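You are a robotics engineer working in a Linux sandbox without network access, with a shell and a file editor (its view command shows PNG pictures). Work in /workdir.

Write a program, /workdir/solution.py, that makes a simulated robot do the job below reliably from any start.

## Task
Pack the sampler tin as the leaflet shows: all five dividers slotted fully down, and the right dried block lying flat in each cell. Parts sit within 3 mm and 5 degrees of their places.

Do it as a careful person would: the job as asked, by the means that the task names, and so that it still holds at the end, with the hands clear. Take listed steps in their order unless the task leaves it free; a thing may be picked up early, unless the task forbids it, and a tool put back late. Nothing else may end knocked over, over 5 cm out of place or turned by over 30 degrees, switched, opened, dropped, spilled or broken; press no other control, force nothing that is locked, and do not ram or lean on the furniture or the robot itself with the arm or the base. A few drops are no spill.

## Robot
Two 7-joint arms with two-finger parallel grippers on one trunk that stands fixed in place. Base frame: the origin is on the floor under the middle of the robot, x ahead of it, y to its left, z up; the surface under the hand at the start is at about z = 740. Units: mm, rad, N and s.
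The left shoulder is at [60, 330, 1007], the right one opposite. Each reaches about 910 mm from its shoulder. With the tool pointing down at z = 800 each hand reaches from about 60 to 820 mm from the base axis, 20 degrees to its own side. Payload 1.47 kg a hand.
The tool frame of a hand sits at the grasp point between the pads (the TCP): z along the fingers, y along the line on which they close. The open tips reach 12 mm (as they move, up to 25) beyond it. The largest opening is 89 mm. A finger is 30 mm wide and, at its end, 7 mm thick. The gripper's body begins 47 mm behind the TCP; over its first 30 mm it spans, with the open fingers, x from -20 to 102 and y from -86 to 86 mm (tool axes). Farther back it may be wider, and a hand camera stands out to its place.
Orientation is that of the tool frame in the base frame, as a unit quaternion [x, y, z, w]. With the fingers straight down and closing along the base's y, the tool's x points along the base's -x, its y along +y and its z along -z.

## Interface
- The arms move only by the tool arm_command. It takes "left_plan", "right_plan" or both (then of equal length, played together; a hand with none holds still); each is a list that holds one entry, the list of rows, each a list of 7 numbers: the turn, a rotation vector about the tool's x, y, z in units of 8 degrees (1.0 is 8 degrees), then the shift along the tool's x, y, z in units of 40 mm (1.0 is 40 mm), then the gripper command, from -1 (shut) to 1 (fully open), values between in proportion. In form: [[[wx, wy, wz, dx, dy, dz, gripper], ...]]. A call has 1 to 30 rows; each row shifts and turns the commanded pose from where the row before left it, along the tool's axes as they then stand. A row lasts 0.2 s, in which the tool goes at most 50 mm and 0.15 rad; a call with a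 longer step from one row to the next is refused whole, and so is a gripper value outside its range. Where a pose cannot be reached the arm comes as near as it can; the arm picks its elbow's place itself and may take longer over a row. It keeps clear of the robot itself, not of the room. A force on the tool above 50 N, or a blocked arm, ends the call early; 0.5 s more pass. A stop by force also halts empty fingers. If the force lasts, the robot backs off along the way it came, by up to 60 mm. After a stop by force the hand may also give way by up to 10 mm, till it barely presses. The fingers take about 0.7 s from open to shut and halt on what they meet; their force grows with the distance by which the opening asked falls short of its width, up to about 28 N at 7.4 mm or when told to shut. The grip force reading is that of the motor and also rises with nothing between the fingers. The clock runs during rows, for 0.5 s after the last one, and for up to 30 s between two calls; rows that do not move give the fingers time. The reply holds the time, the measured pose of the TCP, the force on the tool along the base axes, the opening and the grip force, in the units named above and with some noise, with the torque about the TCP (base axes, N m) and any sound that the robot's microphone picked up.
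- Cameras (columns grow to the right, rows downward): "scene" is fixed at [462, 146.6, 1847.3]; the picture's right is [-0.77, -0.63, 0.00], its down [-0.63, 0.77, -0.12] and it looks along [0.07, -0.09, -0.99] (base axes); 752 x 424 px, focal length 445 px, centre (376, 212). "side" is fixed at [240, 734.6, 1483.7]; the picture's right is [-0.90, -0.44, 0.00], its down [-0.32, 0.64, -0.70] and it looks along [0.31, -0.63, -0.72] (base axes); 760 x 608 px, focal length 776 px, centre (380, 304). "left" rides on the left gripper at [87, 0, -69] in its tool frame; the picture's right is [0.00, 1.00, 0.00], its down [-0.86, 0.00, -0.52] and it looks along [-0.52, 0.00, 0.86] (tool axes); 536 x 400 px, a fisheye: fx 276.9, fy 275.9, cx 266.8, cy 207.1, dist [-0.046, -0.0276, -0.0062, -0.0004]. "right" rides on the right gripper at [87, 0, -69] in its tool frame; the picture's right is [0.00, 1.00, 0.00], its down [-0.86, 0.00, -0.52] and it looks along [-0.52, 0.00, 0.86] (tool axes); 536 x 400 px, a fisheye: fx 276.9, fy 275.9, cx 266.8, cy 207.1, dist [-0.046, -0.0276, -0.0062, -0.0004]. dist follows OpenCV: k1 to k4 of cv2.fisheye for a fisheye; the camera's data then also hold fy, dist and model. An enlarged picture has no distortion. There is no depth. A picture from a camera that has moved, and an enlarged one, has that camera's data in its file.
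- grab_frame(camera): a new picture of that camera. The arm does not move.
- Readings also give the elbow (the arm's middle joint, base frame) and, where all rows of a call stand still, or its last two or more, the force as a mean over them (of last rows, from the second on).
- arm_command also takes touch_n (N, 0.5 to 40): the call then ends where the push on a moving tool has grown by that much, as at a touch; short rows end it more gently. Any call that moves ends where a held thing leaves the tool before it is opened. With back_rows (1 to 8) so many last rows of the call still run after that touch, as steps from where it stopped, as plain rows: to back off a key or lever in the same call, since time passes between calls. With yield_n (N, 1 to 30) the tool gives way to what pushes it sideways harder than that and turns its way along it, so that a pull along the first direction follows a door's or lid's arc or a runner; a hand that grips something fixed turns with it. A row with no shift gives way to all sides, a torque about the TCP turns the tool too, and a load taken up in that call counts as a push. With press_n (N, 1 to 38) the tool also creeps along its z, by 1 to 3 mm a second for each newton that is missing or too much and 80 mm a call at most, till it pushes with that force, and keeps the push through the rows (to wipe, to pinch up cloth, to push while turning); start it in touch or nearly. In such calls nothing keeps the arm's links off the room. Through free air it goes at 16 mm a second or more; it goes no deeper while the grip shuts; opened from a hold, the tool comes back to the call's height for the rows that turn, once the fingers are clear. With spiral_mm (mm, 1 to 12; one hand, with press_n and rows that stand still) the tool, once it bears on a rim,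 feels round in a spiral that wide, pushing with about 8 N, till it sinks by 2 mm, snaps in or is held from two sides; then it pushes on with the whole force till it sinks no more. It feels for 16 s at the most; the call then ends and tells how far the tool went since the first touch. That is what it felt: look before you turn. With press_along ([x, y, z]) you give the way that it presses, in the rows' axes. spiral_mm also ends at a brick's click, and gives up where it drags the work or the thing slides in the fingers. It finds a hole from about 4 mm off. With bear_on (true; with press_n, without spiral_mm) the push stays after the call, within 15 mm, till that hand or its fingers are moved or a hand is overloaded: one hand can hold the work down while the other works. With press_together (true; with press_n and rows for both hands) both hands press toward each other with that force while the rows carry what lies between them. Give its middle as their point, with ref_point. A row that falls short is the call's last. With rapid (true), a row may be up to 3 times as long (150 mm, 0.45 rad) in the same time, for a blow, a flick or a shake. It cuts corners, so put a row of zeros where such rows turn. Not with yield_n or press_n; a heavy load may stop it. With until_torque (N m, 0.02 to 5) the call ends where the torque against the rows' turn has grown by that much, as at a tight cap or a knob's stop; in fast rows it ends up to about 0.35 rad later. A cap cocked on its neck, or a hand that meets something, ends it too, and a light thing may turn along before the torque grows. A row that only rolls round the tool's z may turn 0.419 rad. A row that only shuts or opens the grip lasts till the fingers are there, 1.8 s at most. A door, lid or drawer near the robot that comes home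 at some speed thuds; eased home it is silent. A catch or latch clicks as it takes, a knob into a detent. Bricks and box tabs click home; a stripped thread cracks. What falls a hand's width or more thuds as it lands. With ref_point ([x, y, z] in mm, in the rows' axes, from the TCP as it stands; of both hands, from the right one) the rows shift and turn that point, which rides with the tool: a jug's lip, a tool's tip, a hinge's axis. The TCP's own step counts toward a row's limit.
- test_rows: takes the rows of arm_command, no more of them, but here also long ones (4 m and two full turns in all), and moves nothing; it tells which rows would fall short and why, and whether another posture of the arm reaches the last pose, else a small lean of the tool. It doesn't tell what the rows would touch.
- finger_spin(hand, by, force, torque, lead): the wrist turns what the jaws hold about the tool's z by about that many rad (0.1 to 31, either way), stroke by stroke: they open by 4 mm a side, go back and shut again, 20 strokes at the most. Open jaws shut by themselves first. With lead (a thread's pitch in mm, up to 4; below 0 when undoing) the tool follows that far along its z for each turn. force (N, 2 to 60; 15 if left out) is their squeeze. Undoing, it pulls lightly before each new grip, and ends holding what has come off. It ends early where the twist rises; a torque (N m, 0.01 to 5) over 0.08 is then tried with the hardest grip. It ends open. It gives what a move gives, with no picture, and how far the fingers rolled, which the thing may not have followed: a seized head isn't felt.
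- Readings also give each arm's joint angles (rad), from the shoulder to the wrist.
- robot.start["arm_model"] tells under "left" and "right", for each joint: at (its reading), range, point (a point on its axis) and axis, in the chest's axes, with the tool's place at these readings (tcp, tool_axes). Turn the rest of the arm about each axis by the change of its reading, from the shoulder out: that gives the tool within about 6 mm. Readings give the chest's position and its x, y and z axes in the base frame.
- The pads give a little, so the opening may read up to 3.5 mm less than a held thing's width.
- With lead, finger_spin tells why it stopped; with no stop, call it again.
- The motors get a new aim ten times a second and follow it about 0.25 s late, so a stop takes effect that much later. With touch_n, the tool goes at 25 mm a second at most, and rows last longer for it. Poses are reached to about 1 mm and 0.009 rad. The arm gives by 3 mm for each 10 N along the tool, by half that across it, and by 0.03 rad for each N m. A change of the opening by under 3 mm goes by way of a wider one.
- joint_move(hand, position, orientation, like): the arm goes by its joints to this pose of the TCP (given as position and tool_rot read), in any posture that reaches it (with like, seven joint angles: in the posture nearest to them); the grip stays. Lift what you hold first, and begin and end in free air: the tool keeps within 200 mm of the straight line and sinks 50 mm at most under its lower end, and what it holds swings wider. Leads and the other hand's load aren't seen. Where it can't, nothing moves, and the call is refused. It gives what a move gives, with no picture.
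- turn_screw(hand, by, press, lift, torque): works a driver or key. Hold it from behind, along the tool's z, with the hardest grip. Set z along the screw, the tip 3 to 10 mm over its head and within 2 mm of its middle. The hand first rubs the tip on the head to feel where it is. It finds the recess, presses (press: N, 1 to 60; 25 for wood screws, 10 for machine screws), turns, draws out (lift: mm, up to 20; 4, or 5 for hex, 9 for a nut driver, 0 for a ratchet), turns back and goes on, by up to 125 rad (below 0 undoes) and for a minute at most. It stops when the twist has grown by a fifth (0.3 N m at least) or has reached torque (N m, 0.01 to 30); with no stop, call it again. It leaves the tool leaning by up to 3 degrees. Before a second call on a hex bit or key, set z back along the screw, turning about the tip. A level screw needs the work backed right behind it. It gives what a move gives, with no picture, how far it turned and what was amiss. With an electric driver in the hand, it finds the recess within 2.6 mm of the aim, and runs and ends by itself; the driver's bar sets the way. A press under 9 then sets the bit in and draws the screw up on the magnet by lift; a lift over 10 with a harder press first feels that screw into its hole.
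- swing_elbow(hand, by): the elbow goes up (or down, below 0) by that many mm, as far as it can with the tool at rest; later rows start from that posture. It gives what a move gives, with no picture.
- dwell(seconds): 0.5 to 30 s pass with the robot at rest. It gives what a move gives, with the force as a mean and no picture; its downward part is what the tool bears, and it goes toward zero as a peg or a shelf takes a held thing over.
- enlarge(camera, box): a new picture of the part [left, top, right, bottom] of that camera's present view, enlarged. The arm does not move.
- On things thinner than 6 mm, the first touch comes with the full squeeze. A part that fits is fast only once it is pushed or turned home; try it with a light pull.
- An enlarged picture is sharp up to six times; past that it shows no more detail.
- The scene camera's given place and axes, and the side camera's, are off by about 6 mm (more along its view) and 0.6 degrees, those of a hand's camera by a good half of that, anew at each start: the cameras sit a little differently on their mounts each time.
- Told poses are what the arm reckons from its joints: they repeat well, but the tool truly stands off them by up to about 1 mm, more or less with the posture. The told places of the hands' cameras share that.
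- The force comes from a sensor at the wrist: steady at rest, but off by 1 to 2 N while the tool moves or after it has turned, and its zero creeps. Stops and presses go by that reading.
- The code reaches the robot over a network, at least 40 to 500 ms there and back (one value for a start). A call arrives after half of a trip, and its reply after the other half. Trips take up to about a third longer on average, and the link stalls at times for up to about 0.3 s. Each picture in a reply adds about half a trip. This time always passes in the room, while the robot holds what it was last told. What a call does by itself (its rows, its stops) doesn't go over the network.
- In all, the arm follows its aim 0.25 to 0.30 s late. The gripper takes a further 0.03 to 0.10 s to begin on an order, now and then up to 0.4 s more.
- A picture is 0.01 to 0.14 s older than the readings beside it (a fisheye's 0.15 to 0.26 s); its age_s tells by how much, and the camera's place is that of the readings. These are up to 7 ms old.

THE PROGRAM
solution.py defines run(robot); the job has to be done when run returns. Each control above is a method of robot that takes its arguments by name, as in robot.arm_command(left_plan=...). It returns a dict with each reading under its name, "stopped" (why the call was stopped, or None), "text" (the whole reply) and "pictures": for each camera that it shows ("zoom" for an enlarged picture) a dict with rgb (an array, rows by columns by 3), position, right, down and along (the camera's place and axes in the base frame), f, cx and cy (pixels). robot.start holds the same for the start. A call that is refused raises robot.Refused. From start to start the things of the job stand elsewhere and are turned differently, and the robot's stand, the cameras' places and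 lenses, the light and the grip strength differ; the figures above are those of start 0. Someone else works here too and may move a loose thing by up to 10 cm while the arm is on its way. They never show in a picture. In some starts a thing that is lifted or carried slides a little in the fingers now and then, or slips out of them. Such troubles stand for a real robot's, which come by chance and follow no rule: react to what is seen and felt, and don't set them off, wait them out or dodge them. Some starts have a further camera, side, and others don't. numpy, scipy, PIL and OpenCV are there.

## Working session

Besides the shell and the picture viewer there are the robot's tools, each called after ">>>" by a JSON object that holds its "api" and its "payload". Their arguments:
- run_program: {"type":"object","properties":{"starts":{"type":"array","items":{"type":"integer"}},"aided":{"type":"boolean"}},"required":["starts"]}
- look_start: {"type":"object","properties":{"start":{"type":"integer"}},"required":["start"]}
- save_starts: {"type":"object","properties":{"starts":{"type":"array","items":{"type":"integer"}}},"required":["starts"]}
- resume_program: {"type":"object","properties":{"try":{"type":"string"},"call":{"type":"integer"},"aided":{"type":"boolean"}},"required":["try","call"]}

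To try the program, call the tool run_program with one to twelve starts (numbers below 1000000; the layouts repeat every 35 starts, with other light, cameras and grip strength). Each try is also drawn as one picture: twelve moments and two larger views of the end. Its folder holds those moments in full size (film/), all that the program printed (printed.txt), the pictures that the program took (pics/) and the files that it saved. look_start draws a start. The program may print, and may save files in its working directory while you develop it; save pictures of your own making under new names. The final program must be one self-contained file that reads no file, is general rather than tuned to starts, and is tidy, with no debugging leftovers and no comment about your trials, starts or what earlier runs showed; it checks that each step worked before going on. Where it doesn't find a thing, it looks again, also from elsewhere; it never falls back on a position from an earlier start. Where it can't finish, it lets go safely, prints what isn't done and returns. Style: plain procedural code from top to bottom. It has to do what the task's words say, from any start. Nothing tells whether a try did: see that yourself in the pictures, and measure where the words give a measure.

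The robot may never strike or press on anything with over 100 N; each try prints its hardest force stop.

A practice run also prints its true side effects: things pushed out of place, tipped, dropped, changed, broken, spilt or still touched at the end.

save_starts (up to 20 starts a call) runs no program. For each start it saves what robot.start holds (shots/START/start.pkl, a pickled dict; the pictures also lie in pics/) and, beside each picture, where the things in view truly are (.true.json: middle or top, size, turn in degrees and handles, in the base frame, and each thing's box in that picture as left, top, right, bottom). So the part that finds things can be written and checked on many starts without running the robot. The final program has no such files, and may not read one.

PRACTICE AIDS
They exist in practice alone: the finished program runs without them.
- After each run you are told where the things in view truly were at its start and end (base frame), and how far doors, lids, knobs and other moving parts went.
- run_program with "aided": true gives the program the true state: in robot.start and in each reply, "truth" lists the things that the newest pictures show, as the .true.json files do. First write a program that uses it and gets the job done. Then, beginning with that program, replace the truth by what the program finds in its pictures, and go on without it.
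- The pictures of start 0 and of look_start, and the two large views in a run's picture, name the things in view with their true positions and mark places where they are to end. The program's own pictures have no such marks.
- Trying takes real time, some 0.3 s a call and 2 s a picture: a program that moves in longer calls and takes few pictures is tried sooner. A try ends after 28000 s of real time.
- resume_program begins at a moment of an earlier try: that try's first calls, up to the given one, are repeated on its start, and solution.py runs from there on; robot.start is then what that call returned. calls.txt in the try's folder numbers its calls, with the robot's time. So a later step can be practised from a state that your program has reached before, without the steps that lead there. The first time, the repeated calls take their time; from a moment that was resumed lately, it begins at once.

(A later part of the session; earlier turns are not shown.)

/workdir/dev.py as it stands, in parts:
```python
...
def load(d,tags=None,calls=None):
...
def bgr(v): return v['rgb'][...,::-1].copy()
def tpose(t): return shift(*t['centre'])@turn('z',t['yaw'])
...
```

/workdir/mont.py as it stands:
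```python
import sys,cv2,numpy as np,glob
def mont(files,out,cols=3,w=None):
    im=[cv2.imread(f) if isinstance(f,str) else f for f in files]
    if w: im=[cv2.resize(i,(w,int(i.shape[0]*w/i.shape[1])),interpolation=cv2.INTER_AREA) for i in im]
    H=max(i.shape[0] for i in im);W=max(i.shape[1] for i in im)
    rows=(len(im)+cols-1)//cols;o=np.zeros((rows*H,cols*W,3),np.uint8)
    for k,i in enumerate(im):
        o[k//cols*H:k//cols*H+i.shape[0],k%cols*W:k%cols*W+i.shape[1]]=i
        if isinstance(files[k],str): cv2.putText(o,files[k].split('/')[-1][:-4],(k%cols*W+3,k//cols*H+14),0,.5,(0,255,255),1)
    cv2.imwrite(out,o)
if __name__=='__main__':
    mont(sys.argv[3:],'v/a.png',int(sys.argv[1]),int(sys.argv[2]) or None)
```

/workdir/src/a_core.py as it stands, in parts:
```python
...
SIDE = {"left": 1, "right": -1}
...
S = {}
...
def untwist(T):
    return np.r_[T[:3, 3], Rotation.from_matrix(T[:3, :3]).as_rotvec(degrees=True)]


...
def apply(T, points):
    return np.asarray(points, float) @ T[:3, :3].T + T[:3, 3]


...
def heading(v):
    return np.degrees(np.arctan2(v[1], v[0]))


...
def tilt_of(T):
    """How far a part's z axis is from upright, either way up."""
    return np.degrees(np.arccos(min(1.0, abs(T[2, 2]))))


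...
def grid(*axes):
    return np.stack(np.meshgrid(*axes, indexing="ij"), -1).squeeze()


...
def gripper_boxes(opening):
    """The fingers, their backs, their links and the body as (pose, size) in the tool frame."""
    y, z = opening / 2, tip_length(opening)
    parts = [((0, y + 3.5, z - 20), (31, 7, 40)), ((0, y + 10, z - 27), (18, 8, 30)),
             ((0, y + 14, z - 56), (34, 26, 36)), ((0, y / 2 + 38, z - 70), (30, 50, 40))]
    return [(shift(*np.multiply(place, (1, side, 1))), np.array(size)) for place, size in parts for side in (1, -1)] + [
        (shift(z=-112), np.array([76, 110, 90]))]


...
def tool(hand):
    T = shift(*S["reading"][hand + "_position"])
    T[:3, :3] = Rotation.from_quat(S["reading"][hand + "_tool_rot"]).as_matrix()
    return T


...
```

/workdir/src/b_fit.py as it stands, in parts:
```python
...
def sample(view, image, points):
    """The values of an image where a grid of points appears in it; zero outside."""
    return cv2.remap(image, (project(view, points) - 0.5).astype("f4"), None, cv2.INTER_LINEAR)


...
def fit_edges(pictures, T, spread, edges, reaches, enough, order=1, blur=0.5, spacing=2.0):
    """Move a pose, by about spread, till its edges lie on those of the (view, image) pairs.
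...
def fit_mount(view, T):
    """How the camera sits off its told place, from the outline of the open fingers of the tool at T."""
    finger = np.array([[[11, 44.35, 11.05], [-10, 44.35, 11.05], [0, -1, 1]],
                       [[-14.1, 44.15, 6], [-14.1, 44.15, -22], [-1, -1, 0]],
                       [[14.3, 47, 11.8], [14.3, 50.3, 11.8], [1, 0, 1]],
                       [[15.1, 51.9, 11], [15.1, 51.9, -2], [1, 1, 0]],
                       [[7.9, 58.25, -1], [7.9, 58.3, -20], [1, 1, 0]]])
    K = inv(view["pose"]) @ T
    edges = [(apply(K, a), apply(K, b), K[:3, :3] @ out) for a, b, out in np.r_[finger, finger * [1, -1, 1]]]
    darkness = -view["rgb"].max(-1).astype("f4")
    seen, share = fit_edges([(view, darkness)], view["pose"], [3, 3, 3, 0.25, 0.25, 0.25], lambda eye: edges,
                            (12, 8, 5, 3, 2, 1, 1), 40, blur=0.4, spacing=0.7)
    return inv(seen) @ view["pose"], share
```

View /workdir/v/a.png

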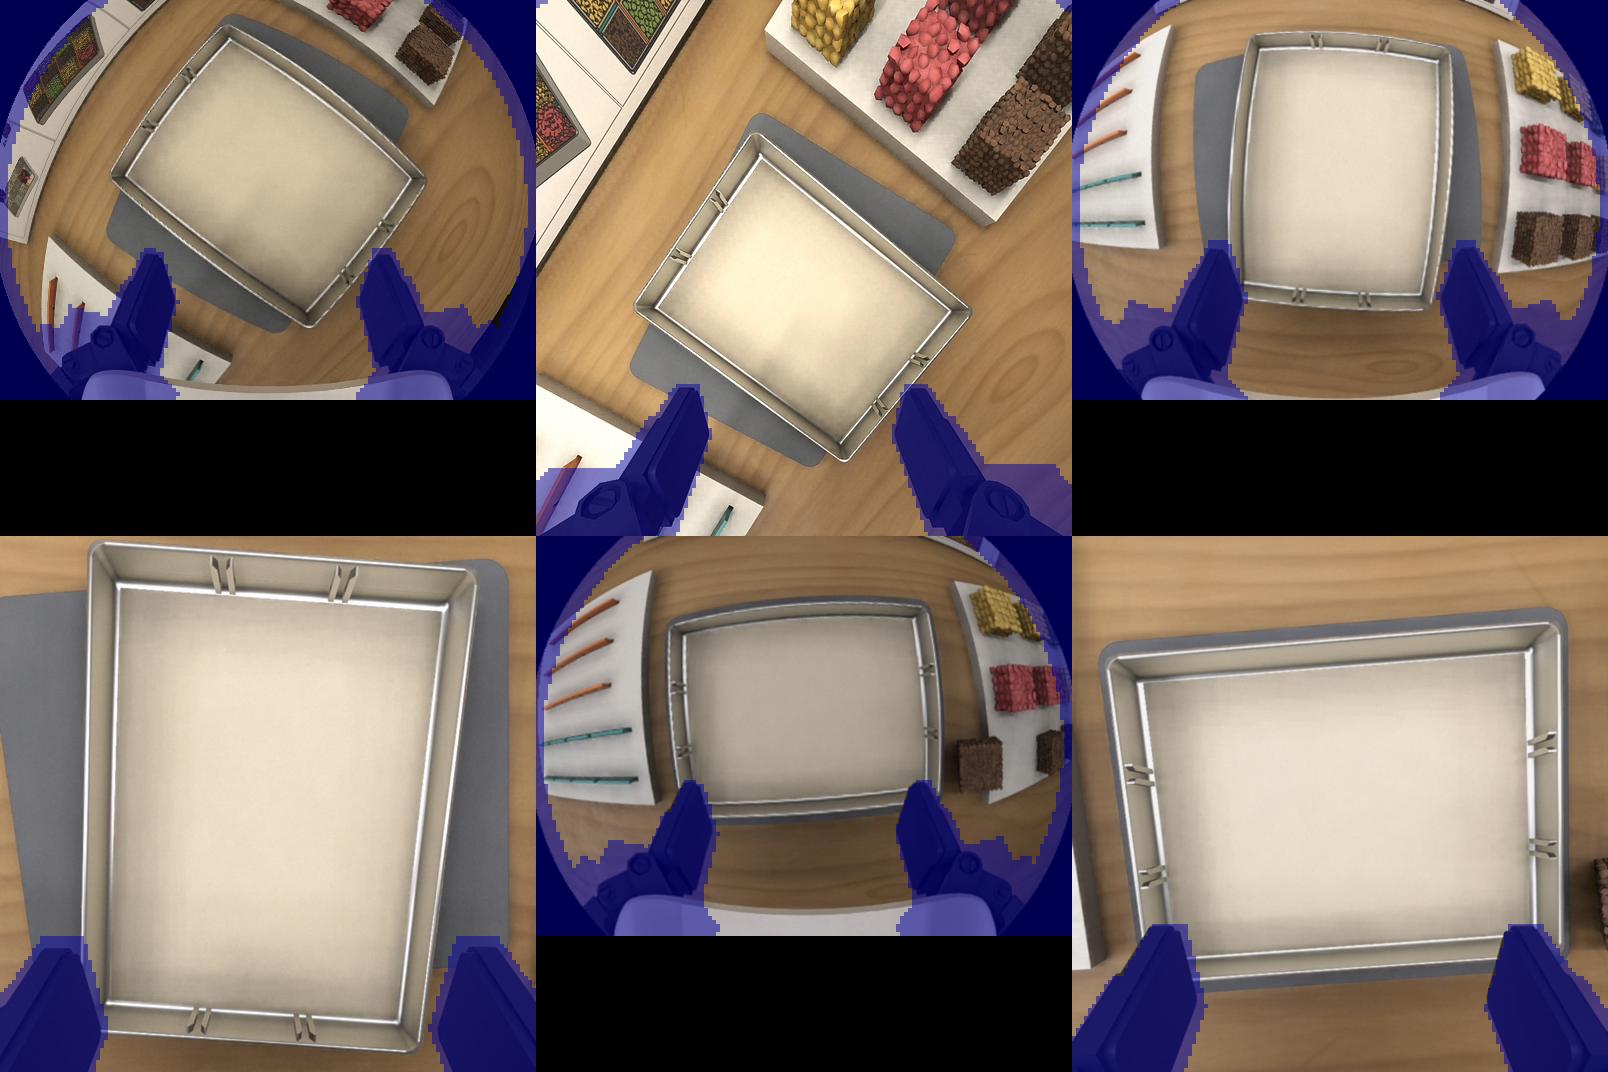

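```bash
cd /workdir && sed -i 's/(shift(z=-112), np.array(\[76, 110, 90\]))/(shift(z=-105), np.array([76, 110, 90]))/' src/a_core.py && cat > t1.py <<'E'
from dev import *
def rect(a,b,z): return [(np.array(p,float),np.array(q,float),np.array(o,float)) for s in (1,-1) for p,q,o in (([s*a,6-b,z],[s*a,b-6,z],[s,0,0]),([6-a,s*b,z],[a-6,s*b,z],[0,s,0]))]
for s in (1,17,9):
  V=load('runs/009_start%d'%s,('tin',))
  for h in SIDE:
    print(s,h,untwist(S['mount'][h]))
    for v in V:
      if v['camera']!=h or 'dist' not in v: continue
      P=tpose([t for t in v['truth'] if 'tin' in t['name']][0])
      T,sh=fit_edges([(v,v['rgb'][...,2].astype('f4'))],P,[9,9,5,.1,.1,9],lambda e:rect(100.8,76,13),(6,4,2,1.5),30,2,.7)
      print('   ',(T-P)[:3,3],'cam',(T-P)[:3,3]@v['pose'][:3,:3],round(sh,2),v['age_s'],untwist(inv(v['tool'])@v['pose']),heading(v['tool'][:3,0]).round(),tilt_of(v['tool']).round())
E
python t1.py
```

```text
1 left [ 0.  0.  0.  0. -0.  0.]
    [ 0.03  0.23 -0.9 ] cam [-0.16  0.06  0.91] 1.0 0.166 [ 86.8   -0.2  -68.85 -24.5  -24.42  87.71] -54.0 24.0
    [ 0.38 -0.35 -1.13] cam [ 0.51 -0.56  0.99] 1.0 0.17 [ 86.91   0.   -68.92 -24.42 -24.44  87.69] 39.0 6.0
    [ 0.34  1.01 -1.1 ] cam [0.16 0.49 1.45] 1.0 0.185 [ 86.33  -0.33 -68.68 -24.42 -24.46  87.72] -117.0 6.0
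1 right [-1.49  4.27  7.03 -0.02 -0.02  0.  ]
    [-0.74  0.26 -0.04] cam [-0.3   0.72  0.13] 1.0 0.184 [ 79.11  -1.54 -64.65 -24.4  -24.43  87.59] 3.0 24.0
    [-0.58  0.34 -0.09] cam [-0.6   0.23  0.2 ] 1.0 0.185 [ 79.39  -1.35 -64.64 -24.46 -24.45  87.67] 33.0 6.0
    [-0.49  0.43 -0.41] cam [0.19 0.39 0.64] 1.0 0.17 [ 79.19  -1.51 -64.61 -24.39 -24.41  87.67] -58.0 6.0
17 left [ 1.7  -0.6  -0.37  0.01  0.02 -0.01]
    [-2.22  3.49  3.32] cam [-0.04  4.52 -2.77] 1.0 0.183 [ 87.65   1.55 -68.76 -24.51 -24.36  87.48] -57.0 24.0
    [-2.37 -0.85  3.88] cam [-0.69  3.83 -2.5 ] 0.97 0.17 [ 87.4    2.41 -68.94 -24.47 -24.5   87.54] 35.0 6.0
    [0.74 1.93 3.81] cam [ 0.35  3.47 -2.57] 1.0 0.189 [ 87.56   0.83 -68.82 -24.53 -24.29  87.49] -120.0 6.0
17 right [ 0.  0.  0.  0. -0. -0.]
    [-2.76  0.38  1.89] cam [-0.4   2.97 -1.54] 1.0 0.187 [ 86.03  -0.43 -68.3  -24.53 -24.48  87.45] 0.0 24.0
    [-1.    0.08  2.13] cam [-0.58  1.65 -1.58] 0.99 0.193 [ 86.48  -0.5  -68.45 -24.44 -24.41  87.5 ] 31.0 6.0
    [-2.    1.54  1.63] cam [ 0.99  2.8  -0.47] 1.0 0.178 [ 86.28  -0.15 -68.21 -24.55 -24.33  87.54] -61.0 6.0
9 left [ 1.74  0.2  -0.66 -0.01  0.03 -0.01]
    [-2.57 -0.55 -3.65] cam [2.39 0.61 3.76] 1.0 0.234 [ 86.83   1.23 -69.5  -24.49 -24.36  87.49] -54.0 24.0
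    [-0.07 -3.32 -3.63] cam [2.56 0.37 4.19] 1.0 0.239 [ 87.4    1.67 -69.41 -24.48 -24.4   87.6 ] 38.0 6.0
    [-0.83  3.38 -3.4 ] cam [2.3  0.94 4.18] 0.97 0.231 [ 86.12   1.4  -69.51 -24.38 -24.29  87.61] -117.0 6.0
9 right [ 0. -0. -0. -0. -0.  0.]
    [-2.71 -0.81  3.05] cam [ 0.69  3.1  -2.7 ] 1.0 0.245 [ 85.79   0.18 -68.41 -24.42 -24.43  87.59] 3.0 24.0
    [-0.35 -1.33  3.46] cam [ 0.9  2.4 -2.7] 1.0 0.233 [ 86.39   0.04 -67.97 -24.45 -24.38  87.53] 33.0 6.0
    [-1.63  0.21  2.74] cam [ 1.27  2.1  -2.04] 1.0 0.255 [ 86.62   0.27 -68.26 -24.39 -24.45  87.54] -58.0 6.0
```

```bash
cd /workdir && python - <<'E'
s=open('src/b_fit.py').read()
s=s.replace('''    darkness = -view["rgb"].max(-1).astype("f4")
    seen, share = fit_edges([(view, darkness)], view["pose"]''','''    darkness = {**view, "clear": np.ones_like(view["clear"])}, -view["rgb"].max(-1).astype("f4")
    seen, share = fit_edges([darkness], view["pose"]''')
open('src/b_fit.py','w').write(s)
E
sed -i 's/for s in (1,17,9)/for s in (1,2,9,14,15,17)/; s/,v\[.age_s.\],untwist(inv(v\[.tool.\])@v\[.pose.\])//' t1.py; python t1.py | paste - - - - | sed 's/  */ /g; s/cam \[[^]]*\]//g'; python -c "
from dev import *
L=pickle.load(open('runs/009_start17/log.pkl','rb'))
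for n,k,r,t in [l for l in L if l[3]=='tin'][:11]: print(n,r.get('t'),r.get('left_position'),r.get('left_tool_rot'),[p['position'] for p in r['pictures'].values()])
"
```

```text
1 left [ 0. 0.47 -0.76 0.02 -0.02 -0.09]	 [-0.05 0.55 -0.09]  1.0 -54.0 24.0	 [ 0.25 -0.28 -0.27]  1.0 39.0 6.0	 [ 0.51 1.01 -0.21]  1.0 -117.0 6.0
1 right [-1.4 4.06 7.51 -0. 0.02 0.13]	 [-0.52 -0.03 -0.53]  1.0 3.0 24.0	 [-0.35 0.06 -0.6 ]  1.0 33.0 6.0	 [-0.81 0.15 -1.01]  1.0 -58.0 6.0
2 left [-1.17 2.96 -2.4 -0. 0. 0.01]	 [-1.32 0.65 -0.75]  1.0 -3.0 24.0	 [-1.46 0.46 -0.73]  1.0 30.0 6.0	 [-1.03 0.19 -0.9 ]  1.0 -126.0 6.0
2 right [-0.63 1.53 3.2 0.03 0.07 0.27]	 [-0.31 0.71 -0.07]  1.0 -0.0 24.0	 [0.11 0.56 0.17]  1.0 31.0 6.0	 [ 0.33 1.35 -0.53]  1.0 -91.0 6.0
9 left [ 0.42 -1. -4.8 -0.01 -0.08 -0.18]	 [-0.08 -0.82 0.29]  1.0 -54.0 24.0	 [ 0.95 -0.14 -0.42]  1.0 38.0 6.0	 [-0.45 0.09 -0.08]  0.98 -117.0 6.0
9 right [-0.43 -2.06 3.01 0.08 -0.07 -0.18]	 [-0.73 0.07 -0.16]  1.0 3.0 24.0	 [-0.12 -0.16 -0.25]  1.0 33.0 6.0	 [-0.41 0.06 -0.73]  1.0 -58.0 6.0
14 left [ 0.94 -2.15 -0.76 0.04 0.08 0.14]	 [ 1.29 1.05 -0.14]  1.0 -81.0 24.0	 [ 0.39 0.98 -0.45]  1.0 41.0 6.0	 [1.26 0.78 0. ]  1.0 -115.0 6.0
14 right [ 1.88 -0.82 -1.61 -0. 0.01 -0.16]	 [0.49 1.02 0.38]  1.0 8.0 24.0	 [0.44 0.78 0.04]  1.0 39.0 6.0	 [-0.35 0.7 0.17]  1.0 -52.0 6.0
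15 left [-4.67 0.37 -3.07 -0.01 -0.03 0.14]	 [-0.66 -0.72 -0.48]  1.0 -47.0 24.0	 [-0.05 -0.57 -1.14]  0.99 45.0 6.0	 [-1.25 -0.52 -0.73]  0.98 -110.0 6.0
15 right [-4.07 2.01 3.22 0. -0.09 -0.06]	 [ 0.47 -0.52 0. ]  1.0 9.0 24.0	 [ 0.35 -0.33 -0.59]  0.99 39.0 6.0	 [ 0.29 -0.61 -0.65]  1.0 -21.0 6.0
17 left [ 1.39 -3.87 2.96 0.1 0.06 0.05]	 [-0.31 0.9 -0.41]  1.0 -57.0 24.0	 [-0.93 0.32 -0.6 ]  0.97 35.0 6.0	 [-0.09 0.31 -0.68]  1.0 -120.0 6.0
17 right [-0.49 -2.48 2.39 0.06 0.03 0.08]	 [-0.34 0.74 -0.78]  0.99 0.0 24.0	 [ 0.08 1.05 -1.15]  0.98 31.0 6.0	 [-1.02 0.44 -1.67]  1.0 -61.0 6.0
dwell 39.5 [632.6, 62.2, 858.7] [0.858, -0.469, 0.183, 0.097] []
grab_frame None None None [array([660.2,  18.6, 956.8])]
enlarge None None None [array([660.2,  18.6, 956.8])]
arm_command 43.3 [621.6, -1.9, 829.2] [0.951, 0.305, 0.053, -0.018] []
dwell 44.5 [621.2, -2.2, 829.4] [0.951, 0.304, 0.053, -0.018] []
grab_frame None None None [array([685.6,  42.6, 907.6])]
arm_command 49.5 [675.3, 61.9, 829.4] [-0.493, 0.868, -0.024, -0.044] []
dwell 50.6 [675.3, 62.6, 829.1] [-0.496, 0.867, -0.024, -0.045] []
grab_frame None None None [array([636. ,  -6.4, 906.4])]
arm_command 52.8 [561.3, 353.7, 825.9] [-0.668, 0.727, -0.108, -0.114] []
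dwell 147.6 [400.6, 350.4, 990.8] [1.0, -0.002, 0.0, -0.001] []
```

```bash
cd /workdir && python -c "
from dev import *
for s in (1,2,9,14,15,17):
  L=pickle.load(open('runs/009_start%d/log.pkl'%s,'rb'));A={h:[] for h in SIDE}
  for n,k,r,t in L:
    if 'left_position' in r: S['reading']=r
    if n=='grab_frame' and k['camera'] in SIDE: h=k['camera'];A[h].append(apply(inv(tool(h)),r['pictures'][h]['position']))
  for h in SIDE: print(s,h,A[h][0],A[h][1],np.mean(A[h],0),np.std(A[h],0))
print(r.get('text')); print([p['along'] for l in L[:9] for p in l[2]['pictures'].values()])
"
```

```text
1 left [ 86.4    0.17 -68.6 ] [ 87.37  -0.25 -69.09] [ 86.73  -0.07 -68.88] [0.29 0.27 0.15]
1 right [ 86.6   -0.13 -68.7 ] [ 86.46  -0.17 -68.35] [ 86.66  -0.03 -68.47] [0.28 0.26 0.16]
2 left [ 87.   -0.1 -69.1] [ 86.51   0.33 -68.99] [ 86.58   0.14 -68.9 ] [0.38 0.3  0.2 ]
2 right [ 86.8   -0.26 -68.3 ] [ 86.8    0.14 -68.39] [ 86.69  -0.04 -68.29] [0.29 0.25 0.16]
9 left [ 86.3   0.3 -68.8] [ 86.78  -0.36 -68.84] [ 86.66  -0.18 -68.85] [0.41 0.29 0.21]
9 right [ 86.76  -0.1  -67.87] [ 86.42   0.2  -68.31] [ 86.52   0.03 -68.34] [0.39 0.32 0.23]
14 left [ 86.2   -0.03 -68.8 ] [ 86.94   0.35 -68.97] [ 86.8    0.02 -68.82] [0.28 0.28 0.17]
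14 right [ 86.8    0.44 -68.2 ] [ 86.64  -0.01 -68.21] [ 86.62  -0.03 -68.37] [0.29 0.29 0.18]
15 left [ 86.66   0.5  -69.17] [ 86.62  -0.44 -69.07] [ 86.52  -0.09 -69.06] [0.32 0.33 0.16]
15 right [ 86.6    0.07 -68.6 ] [ 86.31  -0.06 -68.68] [ 86.5    0.03 -68.51] [0.3  0.28 0.19]
17 left [ 86.84  -0.46 -68.73] [ 86.86   0.26 -69.08] [ 86.83  -0.01 -68.81] [0.24 0.39 0.18]
17 right [ 86.66   0.07 -68.27] [ 86.31  -0.32 -68.68] [ 86.58  -0.12 -68.4 ] [0.32 0.25 0.18]
t: 269.6
left_position: [401.0, 350.1, 990.6]
left_tool_rot: [1.0, -0.002, 0.0, -0.001]
left_contact_force: [-0.3, 2.7, 1.5]
left_moment: [-0.41, 0.03, -0.03]
left_finger_gap: 88.8
left_finger_force: 0.2
left_joint angles: [0.209, -0.468, -0.23, 2.405, -0.113, 1.194, 0.042]
left_elbow: [-22.2, 360.0, 1292.1]
right_position: [399.8, -351.1, 990.0]
right_tool_rot: [1.0, -0.002, 0.0, -0.001]
right_contact_force: [-3.6, -2.3, -1.8]
right_moment: [0.35, -0.51, 0.01]
right_finger_gap: 88.8
right_finger_force: 0.0
right_joint angles: [0.094, -0.463, -0.136, 2.412, -0.065, 1.189, 0.0]
right_elbow: [-23.0, -345.0, 1291.9]
right joints allow a turn about the tool's z of: [4.363, -4.189]
chest position: [0.0, 0.2, 1007.1]
chest axes: [[1.0, 0.0, 0.0], [0.0, 1.0, 0.0], [0.0, 0.0, 1.0]]
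[array([ 0.51,  0.  , -0.86]), array([ 0.52,  0.  , -0.86]), array([-0.37, -0.  , -0.93]), array([-0.37, -0.  , -0.93]), array([-0.37, -0.  , -0.93])]
```

```bash
cd /workdir && python -c "
from dev import *
o=[]
for s in (9,15,17):
  V=load('runs/009_start%d'%s,('survey','block'))
  o+=[bgr(v) for v in (V[1],V[5],V[6])]+[cv2.resize(bgr(V[8]),(400,400))]
mont(o,'v/a.png',4)
"
```

```text
(no output)
```

View /workdir/v/a.png

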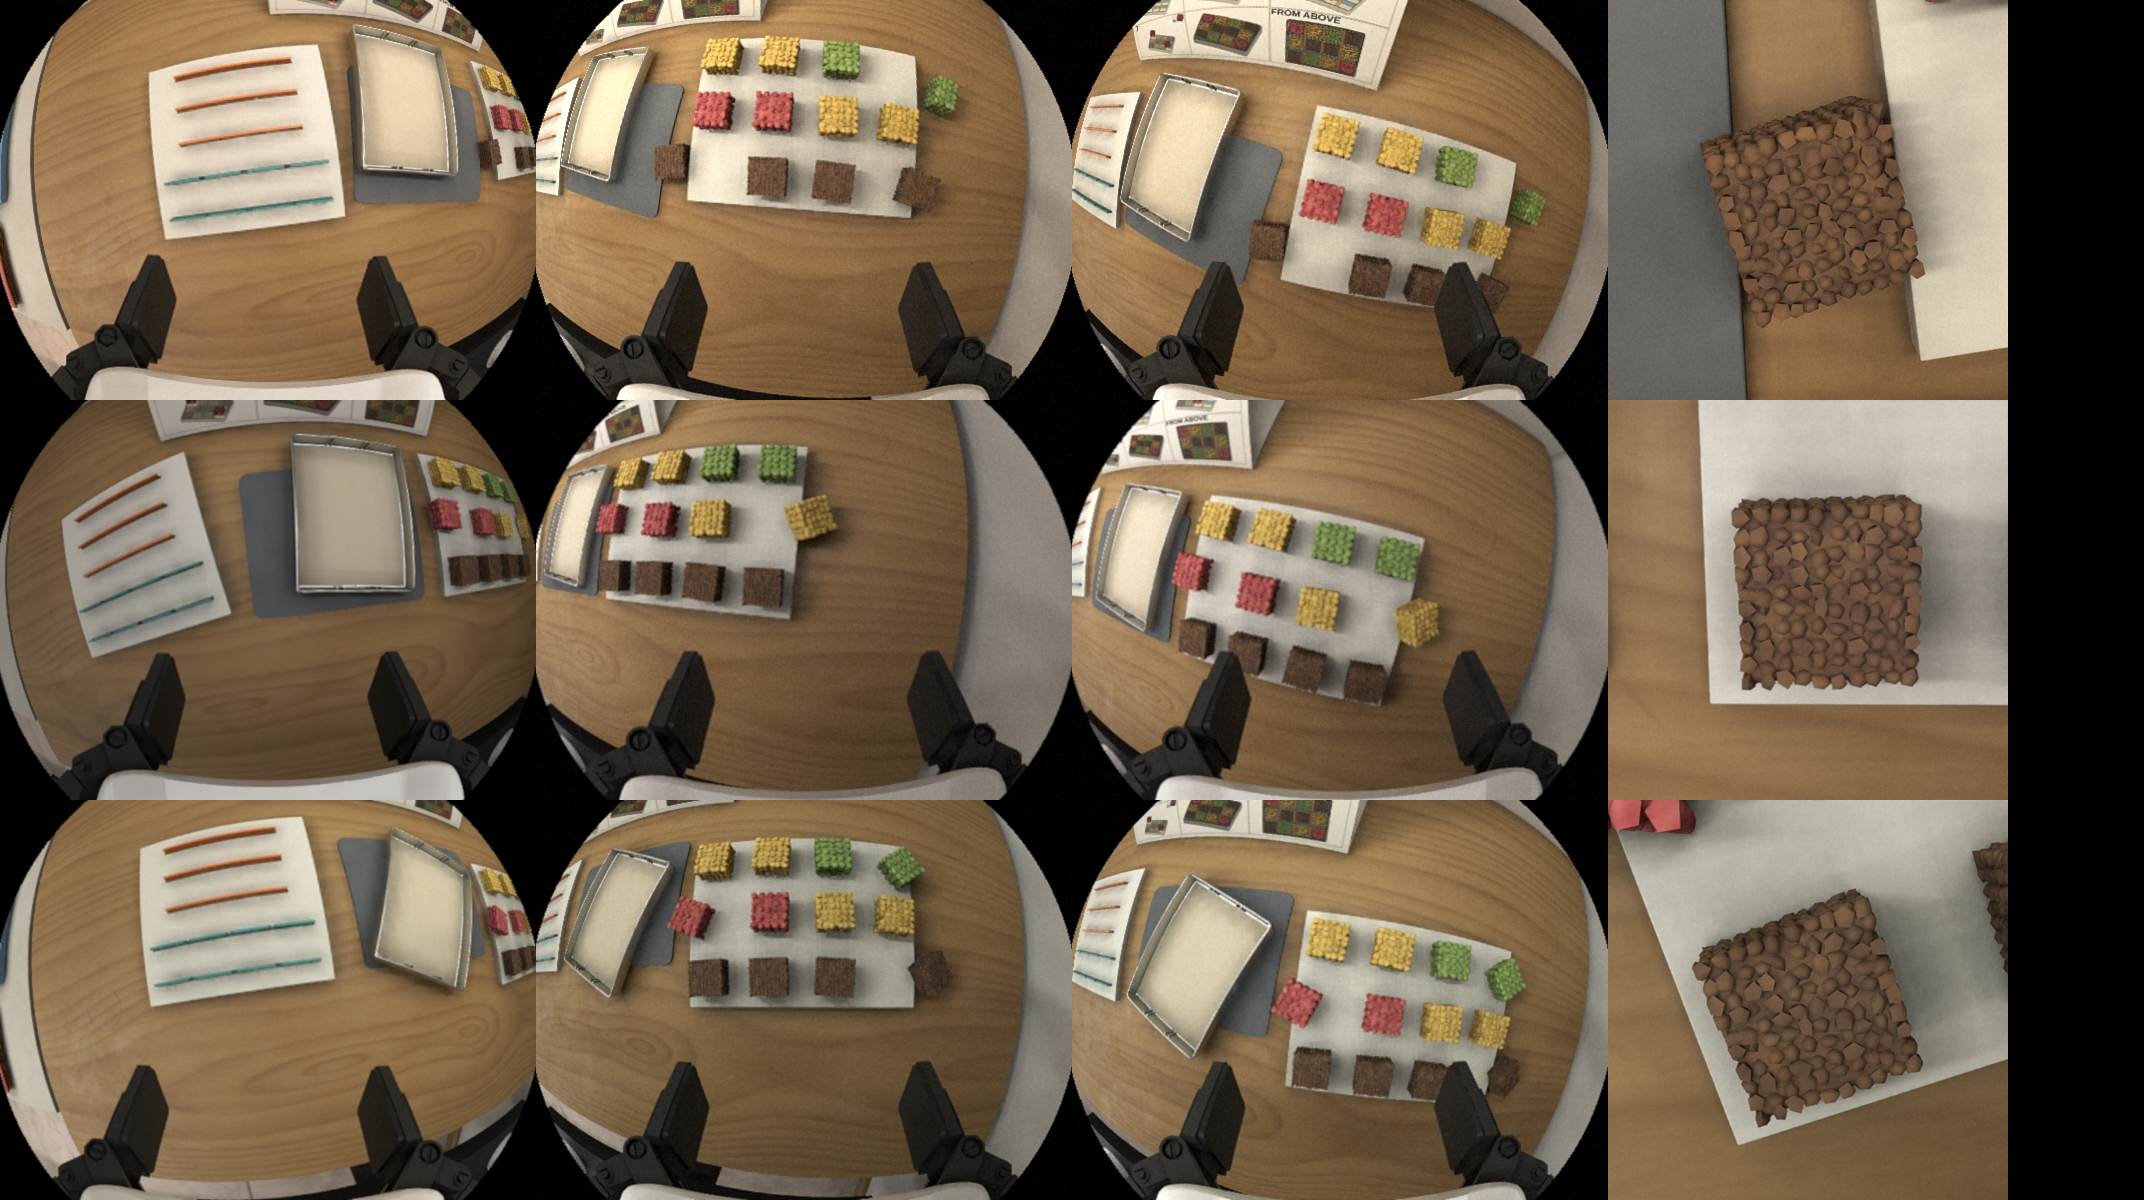

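```bash
cd /workdir && cat > t1.py <<'E'
from dev import *
def feat(v,s=1.2):
    l=np.log(cv2.GaussianBlur(v['rgb'].astype('f4'),(0,0),s)+6)
    return np.dstack([l[...,0]-l[...,1],l[...,1]-l[...,2],l[...,1]])
K={}
for s in (1,2,9,14,15,17):
  V=load('runs/009_start%d'%s,('fingers','survey','block','div','tin'))
  for h in SIDE:
    W=[v for v in V if v['camera']==h];w0=np.median(feat(W[0])[200:330,190:340].reshape(-1,3),0);ws=[];loc={}
    for v in W[3:]:
      f=feat(v);f[...,:2]-=w0[:2]
      ok=v['clear']>0;w=f[ok&(norm(f[...,:2],axis=2)<.12)]
      if len(w)>5000: ws.append(np.median(w,0))
      for t in v['truth']:
        if t['tilt']>3: continue
        P=tpose(t);n=t['name'].replace('dried ','')[:5]
        g={'sampl':grid(np.arange(-50,50,4.),np.arange(-40,40,4.),[-9]),'long ':grid(np.arange(10,40,1.),[-.2,.2],[10]),'short':grid(np.arange(-50,50,2.),[-.2,.2],[10])}.get(n,grid(np.arange(-16,17,2.),np.arange(-16,17,2.),[16]))
        g=apply(P,g)
        if sample(v,v['clear'],g).min()==0 or norm(P[:2,3]-v['pose'][:2,3])>200: continue
        x=sample(v,f,g).reshape(-1,3);K.setdefault((n,v['tag']),[]).append(x);loc.setdefault(n,[]).append(x)
    print(s,h,w0,'wood',np.mean(ws,0),np.std(ws,0),{n:np.median(np.vstack(x),0)[:2].round(2).tolist().__repr__()[:0]+str(np.median(np.vstack(x),0)[:2]) for n,x in sorted(loc.items())})
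for k in sorted(K):
    x=np.vstack(K[k]);print(k,len(x),np.percentile(x,(2,16,50,84,98),axis=0).T.round(2).reshape(-1))
E
python t1.py
```

```text
1 left [0.26 0.39 4.63] wood [-0.01 -0.01  4.72] [0.01 0.01 0.07] {'beef ': '[ 0.01 -0.13]', 'long ': '[-0.66 -0.34]', 'sampl': '[-0.18 -0.23]', 'short': '[0.17 0.02]', 'straw': '[ 0.41 -0.35]'}
1 right [0.26 0.35 4.54] wood [-0.02 -0.04  4.71] [0.01 0.02 0.15] {'beef ': '[ 0.01 -0.15]', 'corn ': '[-0.07  0.22]', 'sampl': '[-0.19 -0.25]', 'straw': '[ 0.4  -0.36]'}
2 left [0.21 0.29 4.85] wood [0.01 0.01 4.74] [0.01 0.01 0.14] {'long ': '[-0.61 -0.31]', 'sampl': '[-0.14 -0.2 ]', 'short': '[ 0.11 -0.07]', 'straw': '[ 0.46 -0.32]'}
2 right [0.27 0.35 4.55] wood [-0.02 -0.04  4.68] [0.01 0.02 0.2 ] {'beef ': '[ 0.01 -0.14]', 'corn ': '[-0.07  0.23]', 'sampl': '[-0.18 -0.24]', 'straw': '[ 0.41 -0.36]'}
9 left [0.28 0.41 4.77] wood [-0.01 -0.    4.79] [0.01 0.01 0.08] {'long ': '[-0.59 -0.33]', 'sampl': '[-0.18 -0.23]', 'short': '[ 0.13 -0.03]', 'straw': '[ 0.41 -0.35]'}
9 right [0.28 0.44 4.56] wood [-0.02 -0.04  4.69] [0.01 0.02 0.15] {'beef ': '[ 0.01 -0.14]', 'corn ': '[-0.07  0.22]', 'sampl': '[-0.2  -0.25]', 'straw': '[ 0.4  -0.36]'}
14 left [0.24 0.43 4.87] wood [-0.01 -0.01  4.87] [0.01 0.01 0.16] {'beef ': '[ 0.03 -0.14]', 'corn ': '[-0.05  0.23]', 'long ': '[-0.55 -0.34]', 'sampl': '[-0.17 -0.24]', 'short': '[0.17 0.04]', 'straw': '[ 0.43 -0.35]'}
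14 right [0.38 0.49 4.64] wood [-0.03 -0.04  4.8 ] [0.01 0.02 0.22] {'beef ': '[ 0.01 -0.15]', 'corn ': '[-0.08  0.21]', 'sampl': '[-0.27 -0.29]', 'straw': '[ 0.39 -0.36]'}
15 left [0.24 0.36 4.66] wood [-0.01 -0.    4.67] [0.01 0.01 0.11] {'beef ': '[ 0.02 -0.13]', 'corn ': '[-0.06  0.24]', 'long ': '[-0.54 -0.33]', 'sampl': '[-0.17 -0.22]', 'short': '[ 0.13 -0.03]', 'straw': '[ 0.42 -0.34]'}
15 right [0.25 0.39 4.34] wood [-0.02 -0.05  4.62] [0.01 0.03 0.17] {'beef ': '[ 0.01 -0.15]', 'corn ': '[-0.07  0.22]', 'sampl': '[-0.19 -0.25]', 'straw': '[ 0.4  -0.36]'}
17 left [0.23 0.39 4.76] wood [-0.01 -0.01  4.74] [0.   0.01 0.05] {'beef ': '[ 0.01 -0.13]', 'long ': '[-0.64 -0.33]', 'sampl': '[-0.17 -0.22]', 'short': '[ 0.09 -0.1 ]', 'straw': '[ 0.42 -0.34]'}
17 right [0.23 0.39 4.58] wood [-0.01 -0.03  4.62] [0.01 0.03 0.16] {'beef ': '[ 0.01 -0.13]', 'corn ': '[-0.06  0.24]', 'sampl': '[-0.17 -0.23]', 'straw': '[ 0.42 -0.35]'}
('beef ', 'block') 6936 [-0.01  0.    0.02  0.03  0.05 -0.2  -0.17 -0.14 -0.12 -0.08  3.79  4.1   4.34  4.54  4.85]
('beef ', 'survey') 16184 [-0.01  0.    0.01  0.02  0.03 -0.18 -0.16 -0.14 -0.12 -0.11  3.97  4.17  4.29  4.41  4.53]
('beef ', 'tin') 1445 [-0.02  0.01  0.02  0.03  0.04 -0.18 -0.16 -0.14 -0.12 -0.11  4.16  4.27  4.38  4.59  4.72]
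('corn ', 'block') 5202 [-0.33 -0.12 -0.07 -0.04  0.02  0.03  0.16  0.22  0.29  0.39  4.69  4.98  5.2   5.36  5.52]
('corn ', 'survey') 19652 [-0.11 -0.08 -0.07 -0.05 -0.04  0.14  0.19  0.23  0.26  0.29  4.85  4.96  5.06  5.18  5.29]
('corn ', 'tin') 2312 [-0.2  -0.11 -0.07 -0.06 -0.04  0.07  0.16  0.21  0.25  0.28  4.96  5.07  5.17  5.32  5.41]
('long ', 'div') 2400 [-0.88 -0.81 -0.67 -0.57 -0.45 -0.36 -0.35 -0.34 -0.32 -0.3   4.72  4.79  4.91  5.06  5.38]
('long ', 'survey') 1560 [-0.66 -0.56 -0.49 -0.43 -0.39 -0.34 -0.33 -0.33 -0.31 -0.3   4.33  4.66  4.89  5.03  5.11]
('sampl', 'survey') 10000 [-0.23 -0.18 -0.17 -0.16 -0.14 -0.25 -0.24 -0.23 -0.22 -0.19  5.04  5.14  5.28  5.39  5.42]
('sampl', 'tin') 23500 [-0.37 -0.2  -0.18 -0.17 -0.14 -0.34 -0.25 -0.23 -0.22 -0.2   5.12  5.23  5.38  5.47  5.56]
('short', 'div') 4900 [ 0.    0.12  0.21  0.25  0.31 -0.15 -0.03  0.08  0.16  0.25  4.5   4.73  4.86  5.02  5.19]
('short', 'survey') 3800 [-0.03  0.01  0.07  0.12  0.17 -0.19 -0.15 -0.11 -0.05 -0.    4.6   4.81  4.92  5.07  5.17]
('straw', 'block') 5202 [ 0.17  0.35  0.41  0.46  0.54 -0.39 -0.37 -0.36 -0.35 -0.33  4.06  4.36  4.58  4.77  5.01]
('straw', 'survey') 13005 [ 0.23  0.37  0.41  0.44  0.47 -0.38 -0.37 -0.36 -0.34 -0.32  4.22  4.35  4.47  4.59  4.74]
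('straw', 'tin') 4335 [ 0.04  0.36  0.41  0.45  0.49 -0.38 -0.37 -0.35 -0.33 -0.31  4.1   4.31  4.48  4.65  4.88]
```

```bash
cd /workdir && cat > t1.py <<'E'
from dev import *
def feat(v,s=1.2):
    l=np.log(cv2.GaussianBlur(v['rgb'].astype('f4'),(0,0),s)+6)
    return np.dstack([l[...,0]-l[...,1],l[...,1]-l[...,2],l[...,1]])
o=[]
for s in (1,2,9,14,15,17):
  V=load('runs/009_start%d'%s,('fingers','survey','block','div','tin'));H=0
  for h in SIDE:
    W=[v for v in V if v['camera']==h];w0=np.median(feat(W[0])[200:330,190:340].reshape(-1,3),0)
    for v in W[3:]:
      f=(feat(v)-w0)[v['clear']>0];H=H+np.histogram2d(-f[:,1],f[:,0],(390,570),[[-.7,.6],[-1.1,.8]])[0]
  im=cv2.applyColorMap(np.uint8(np.clip(np.log1p(H)*26,0,255)),cv2.COLORMAP_INFERNO)
  im[::30,::3]=120;im[::3,::30]=120;im[210]=im[:,330]=200
  o.append(im)
mont(o,'v/a.png',3)
E
python t1.py
```

```text
(no output)
```

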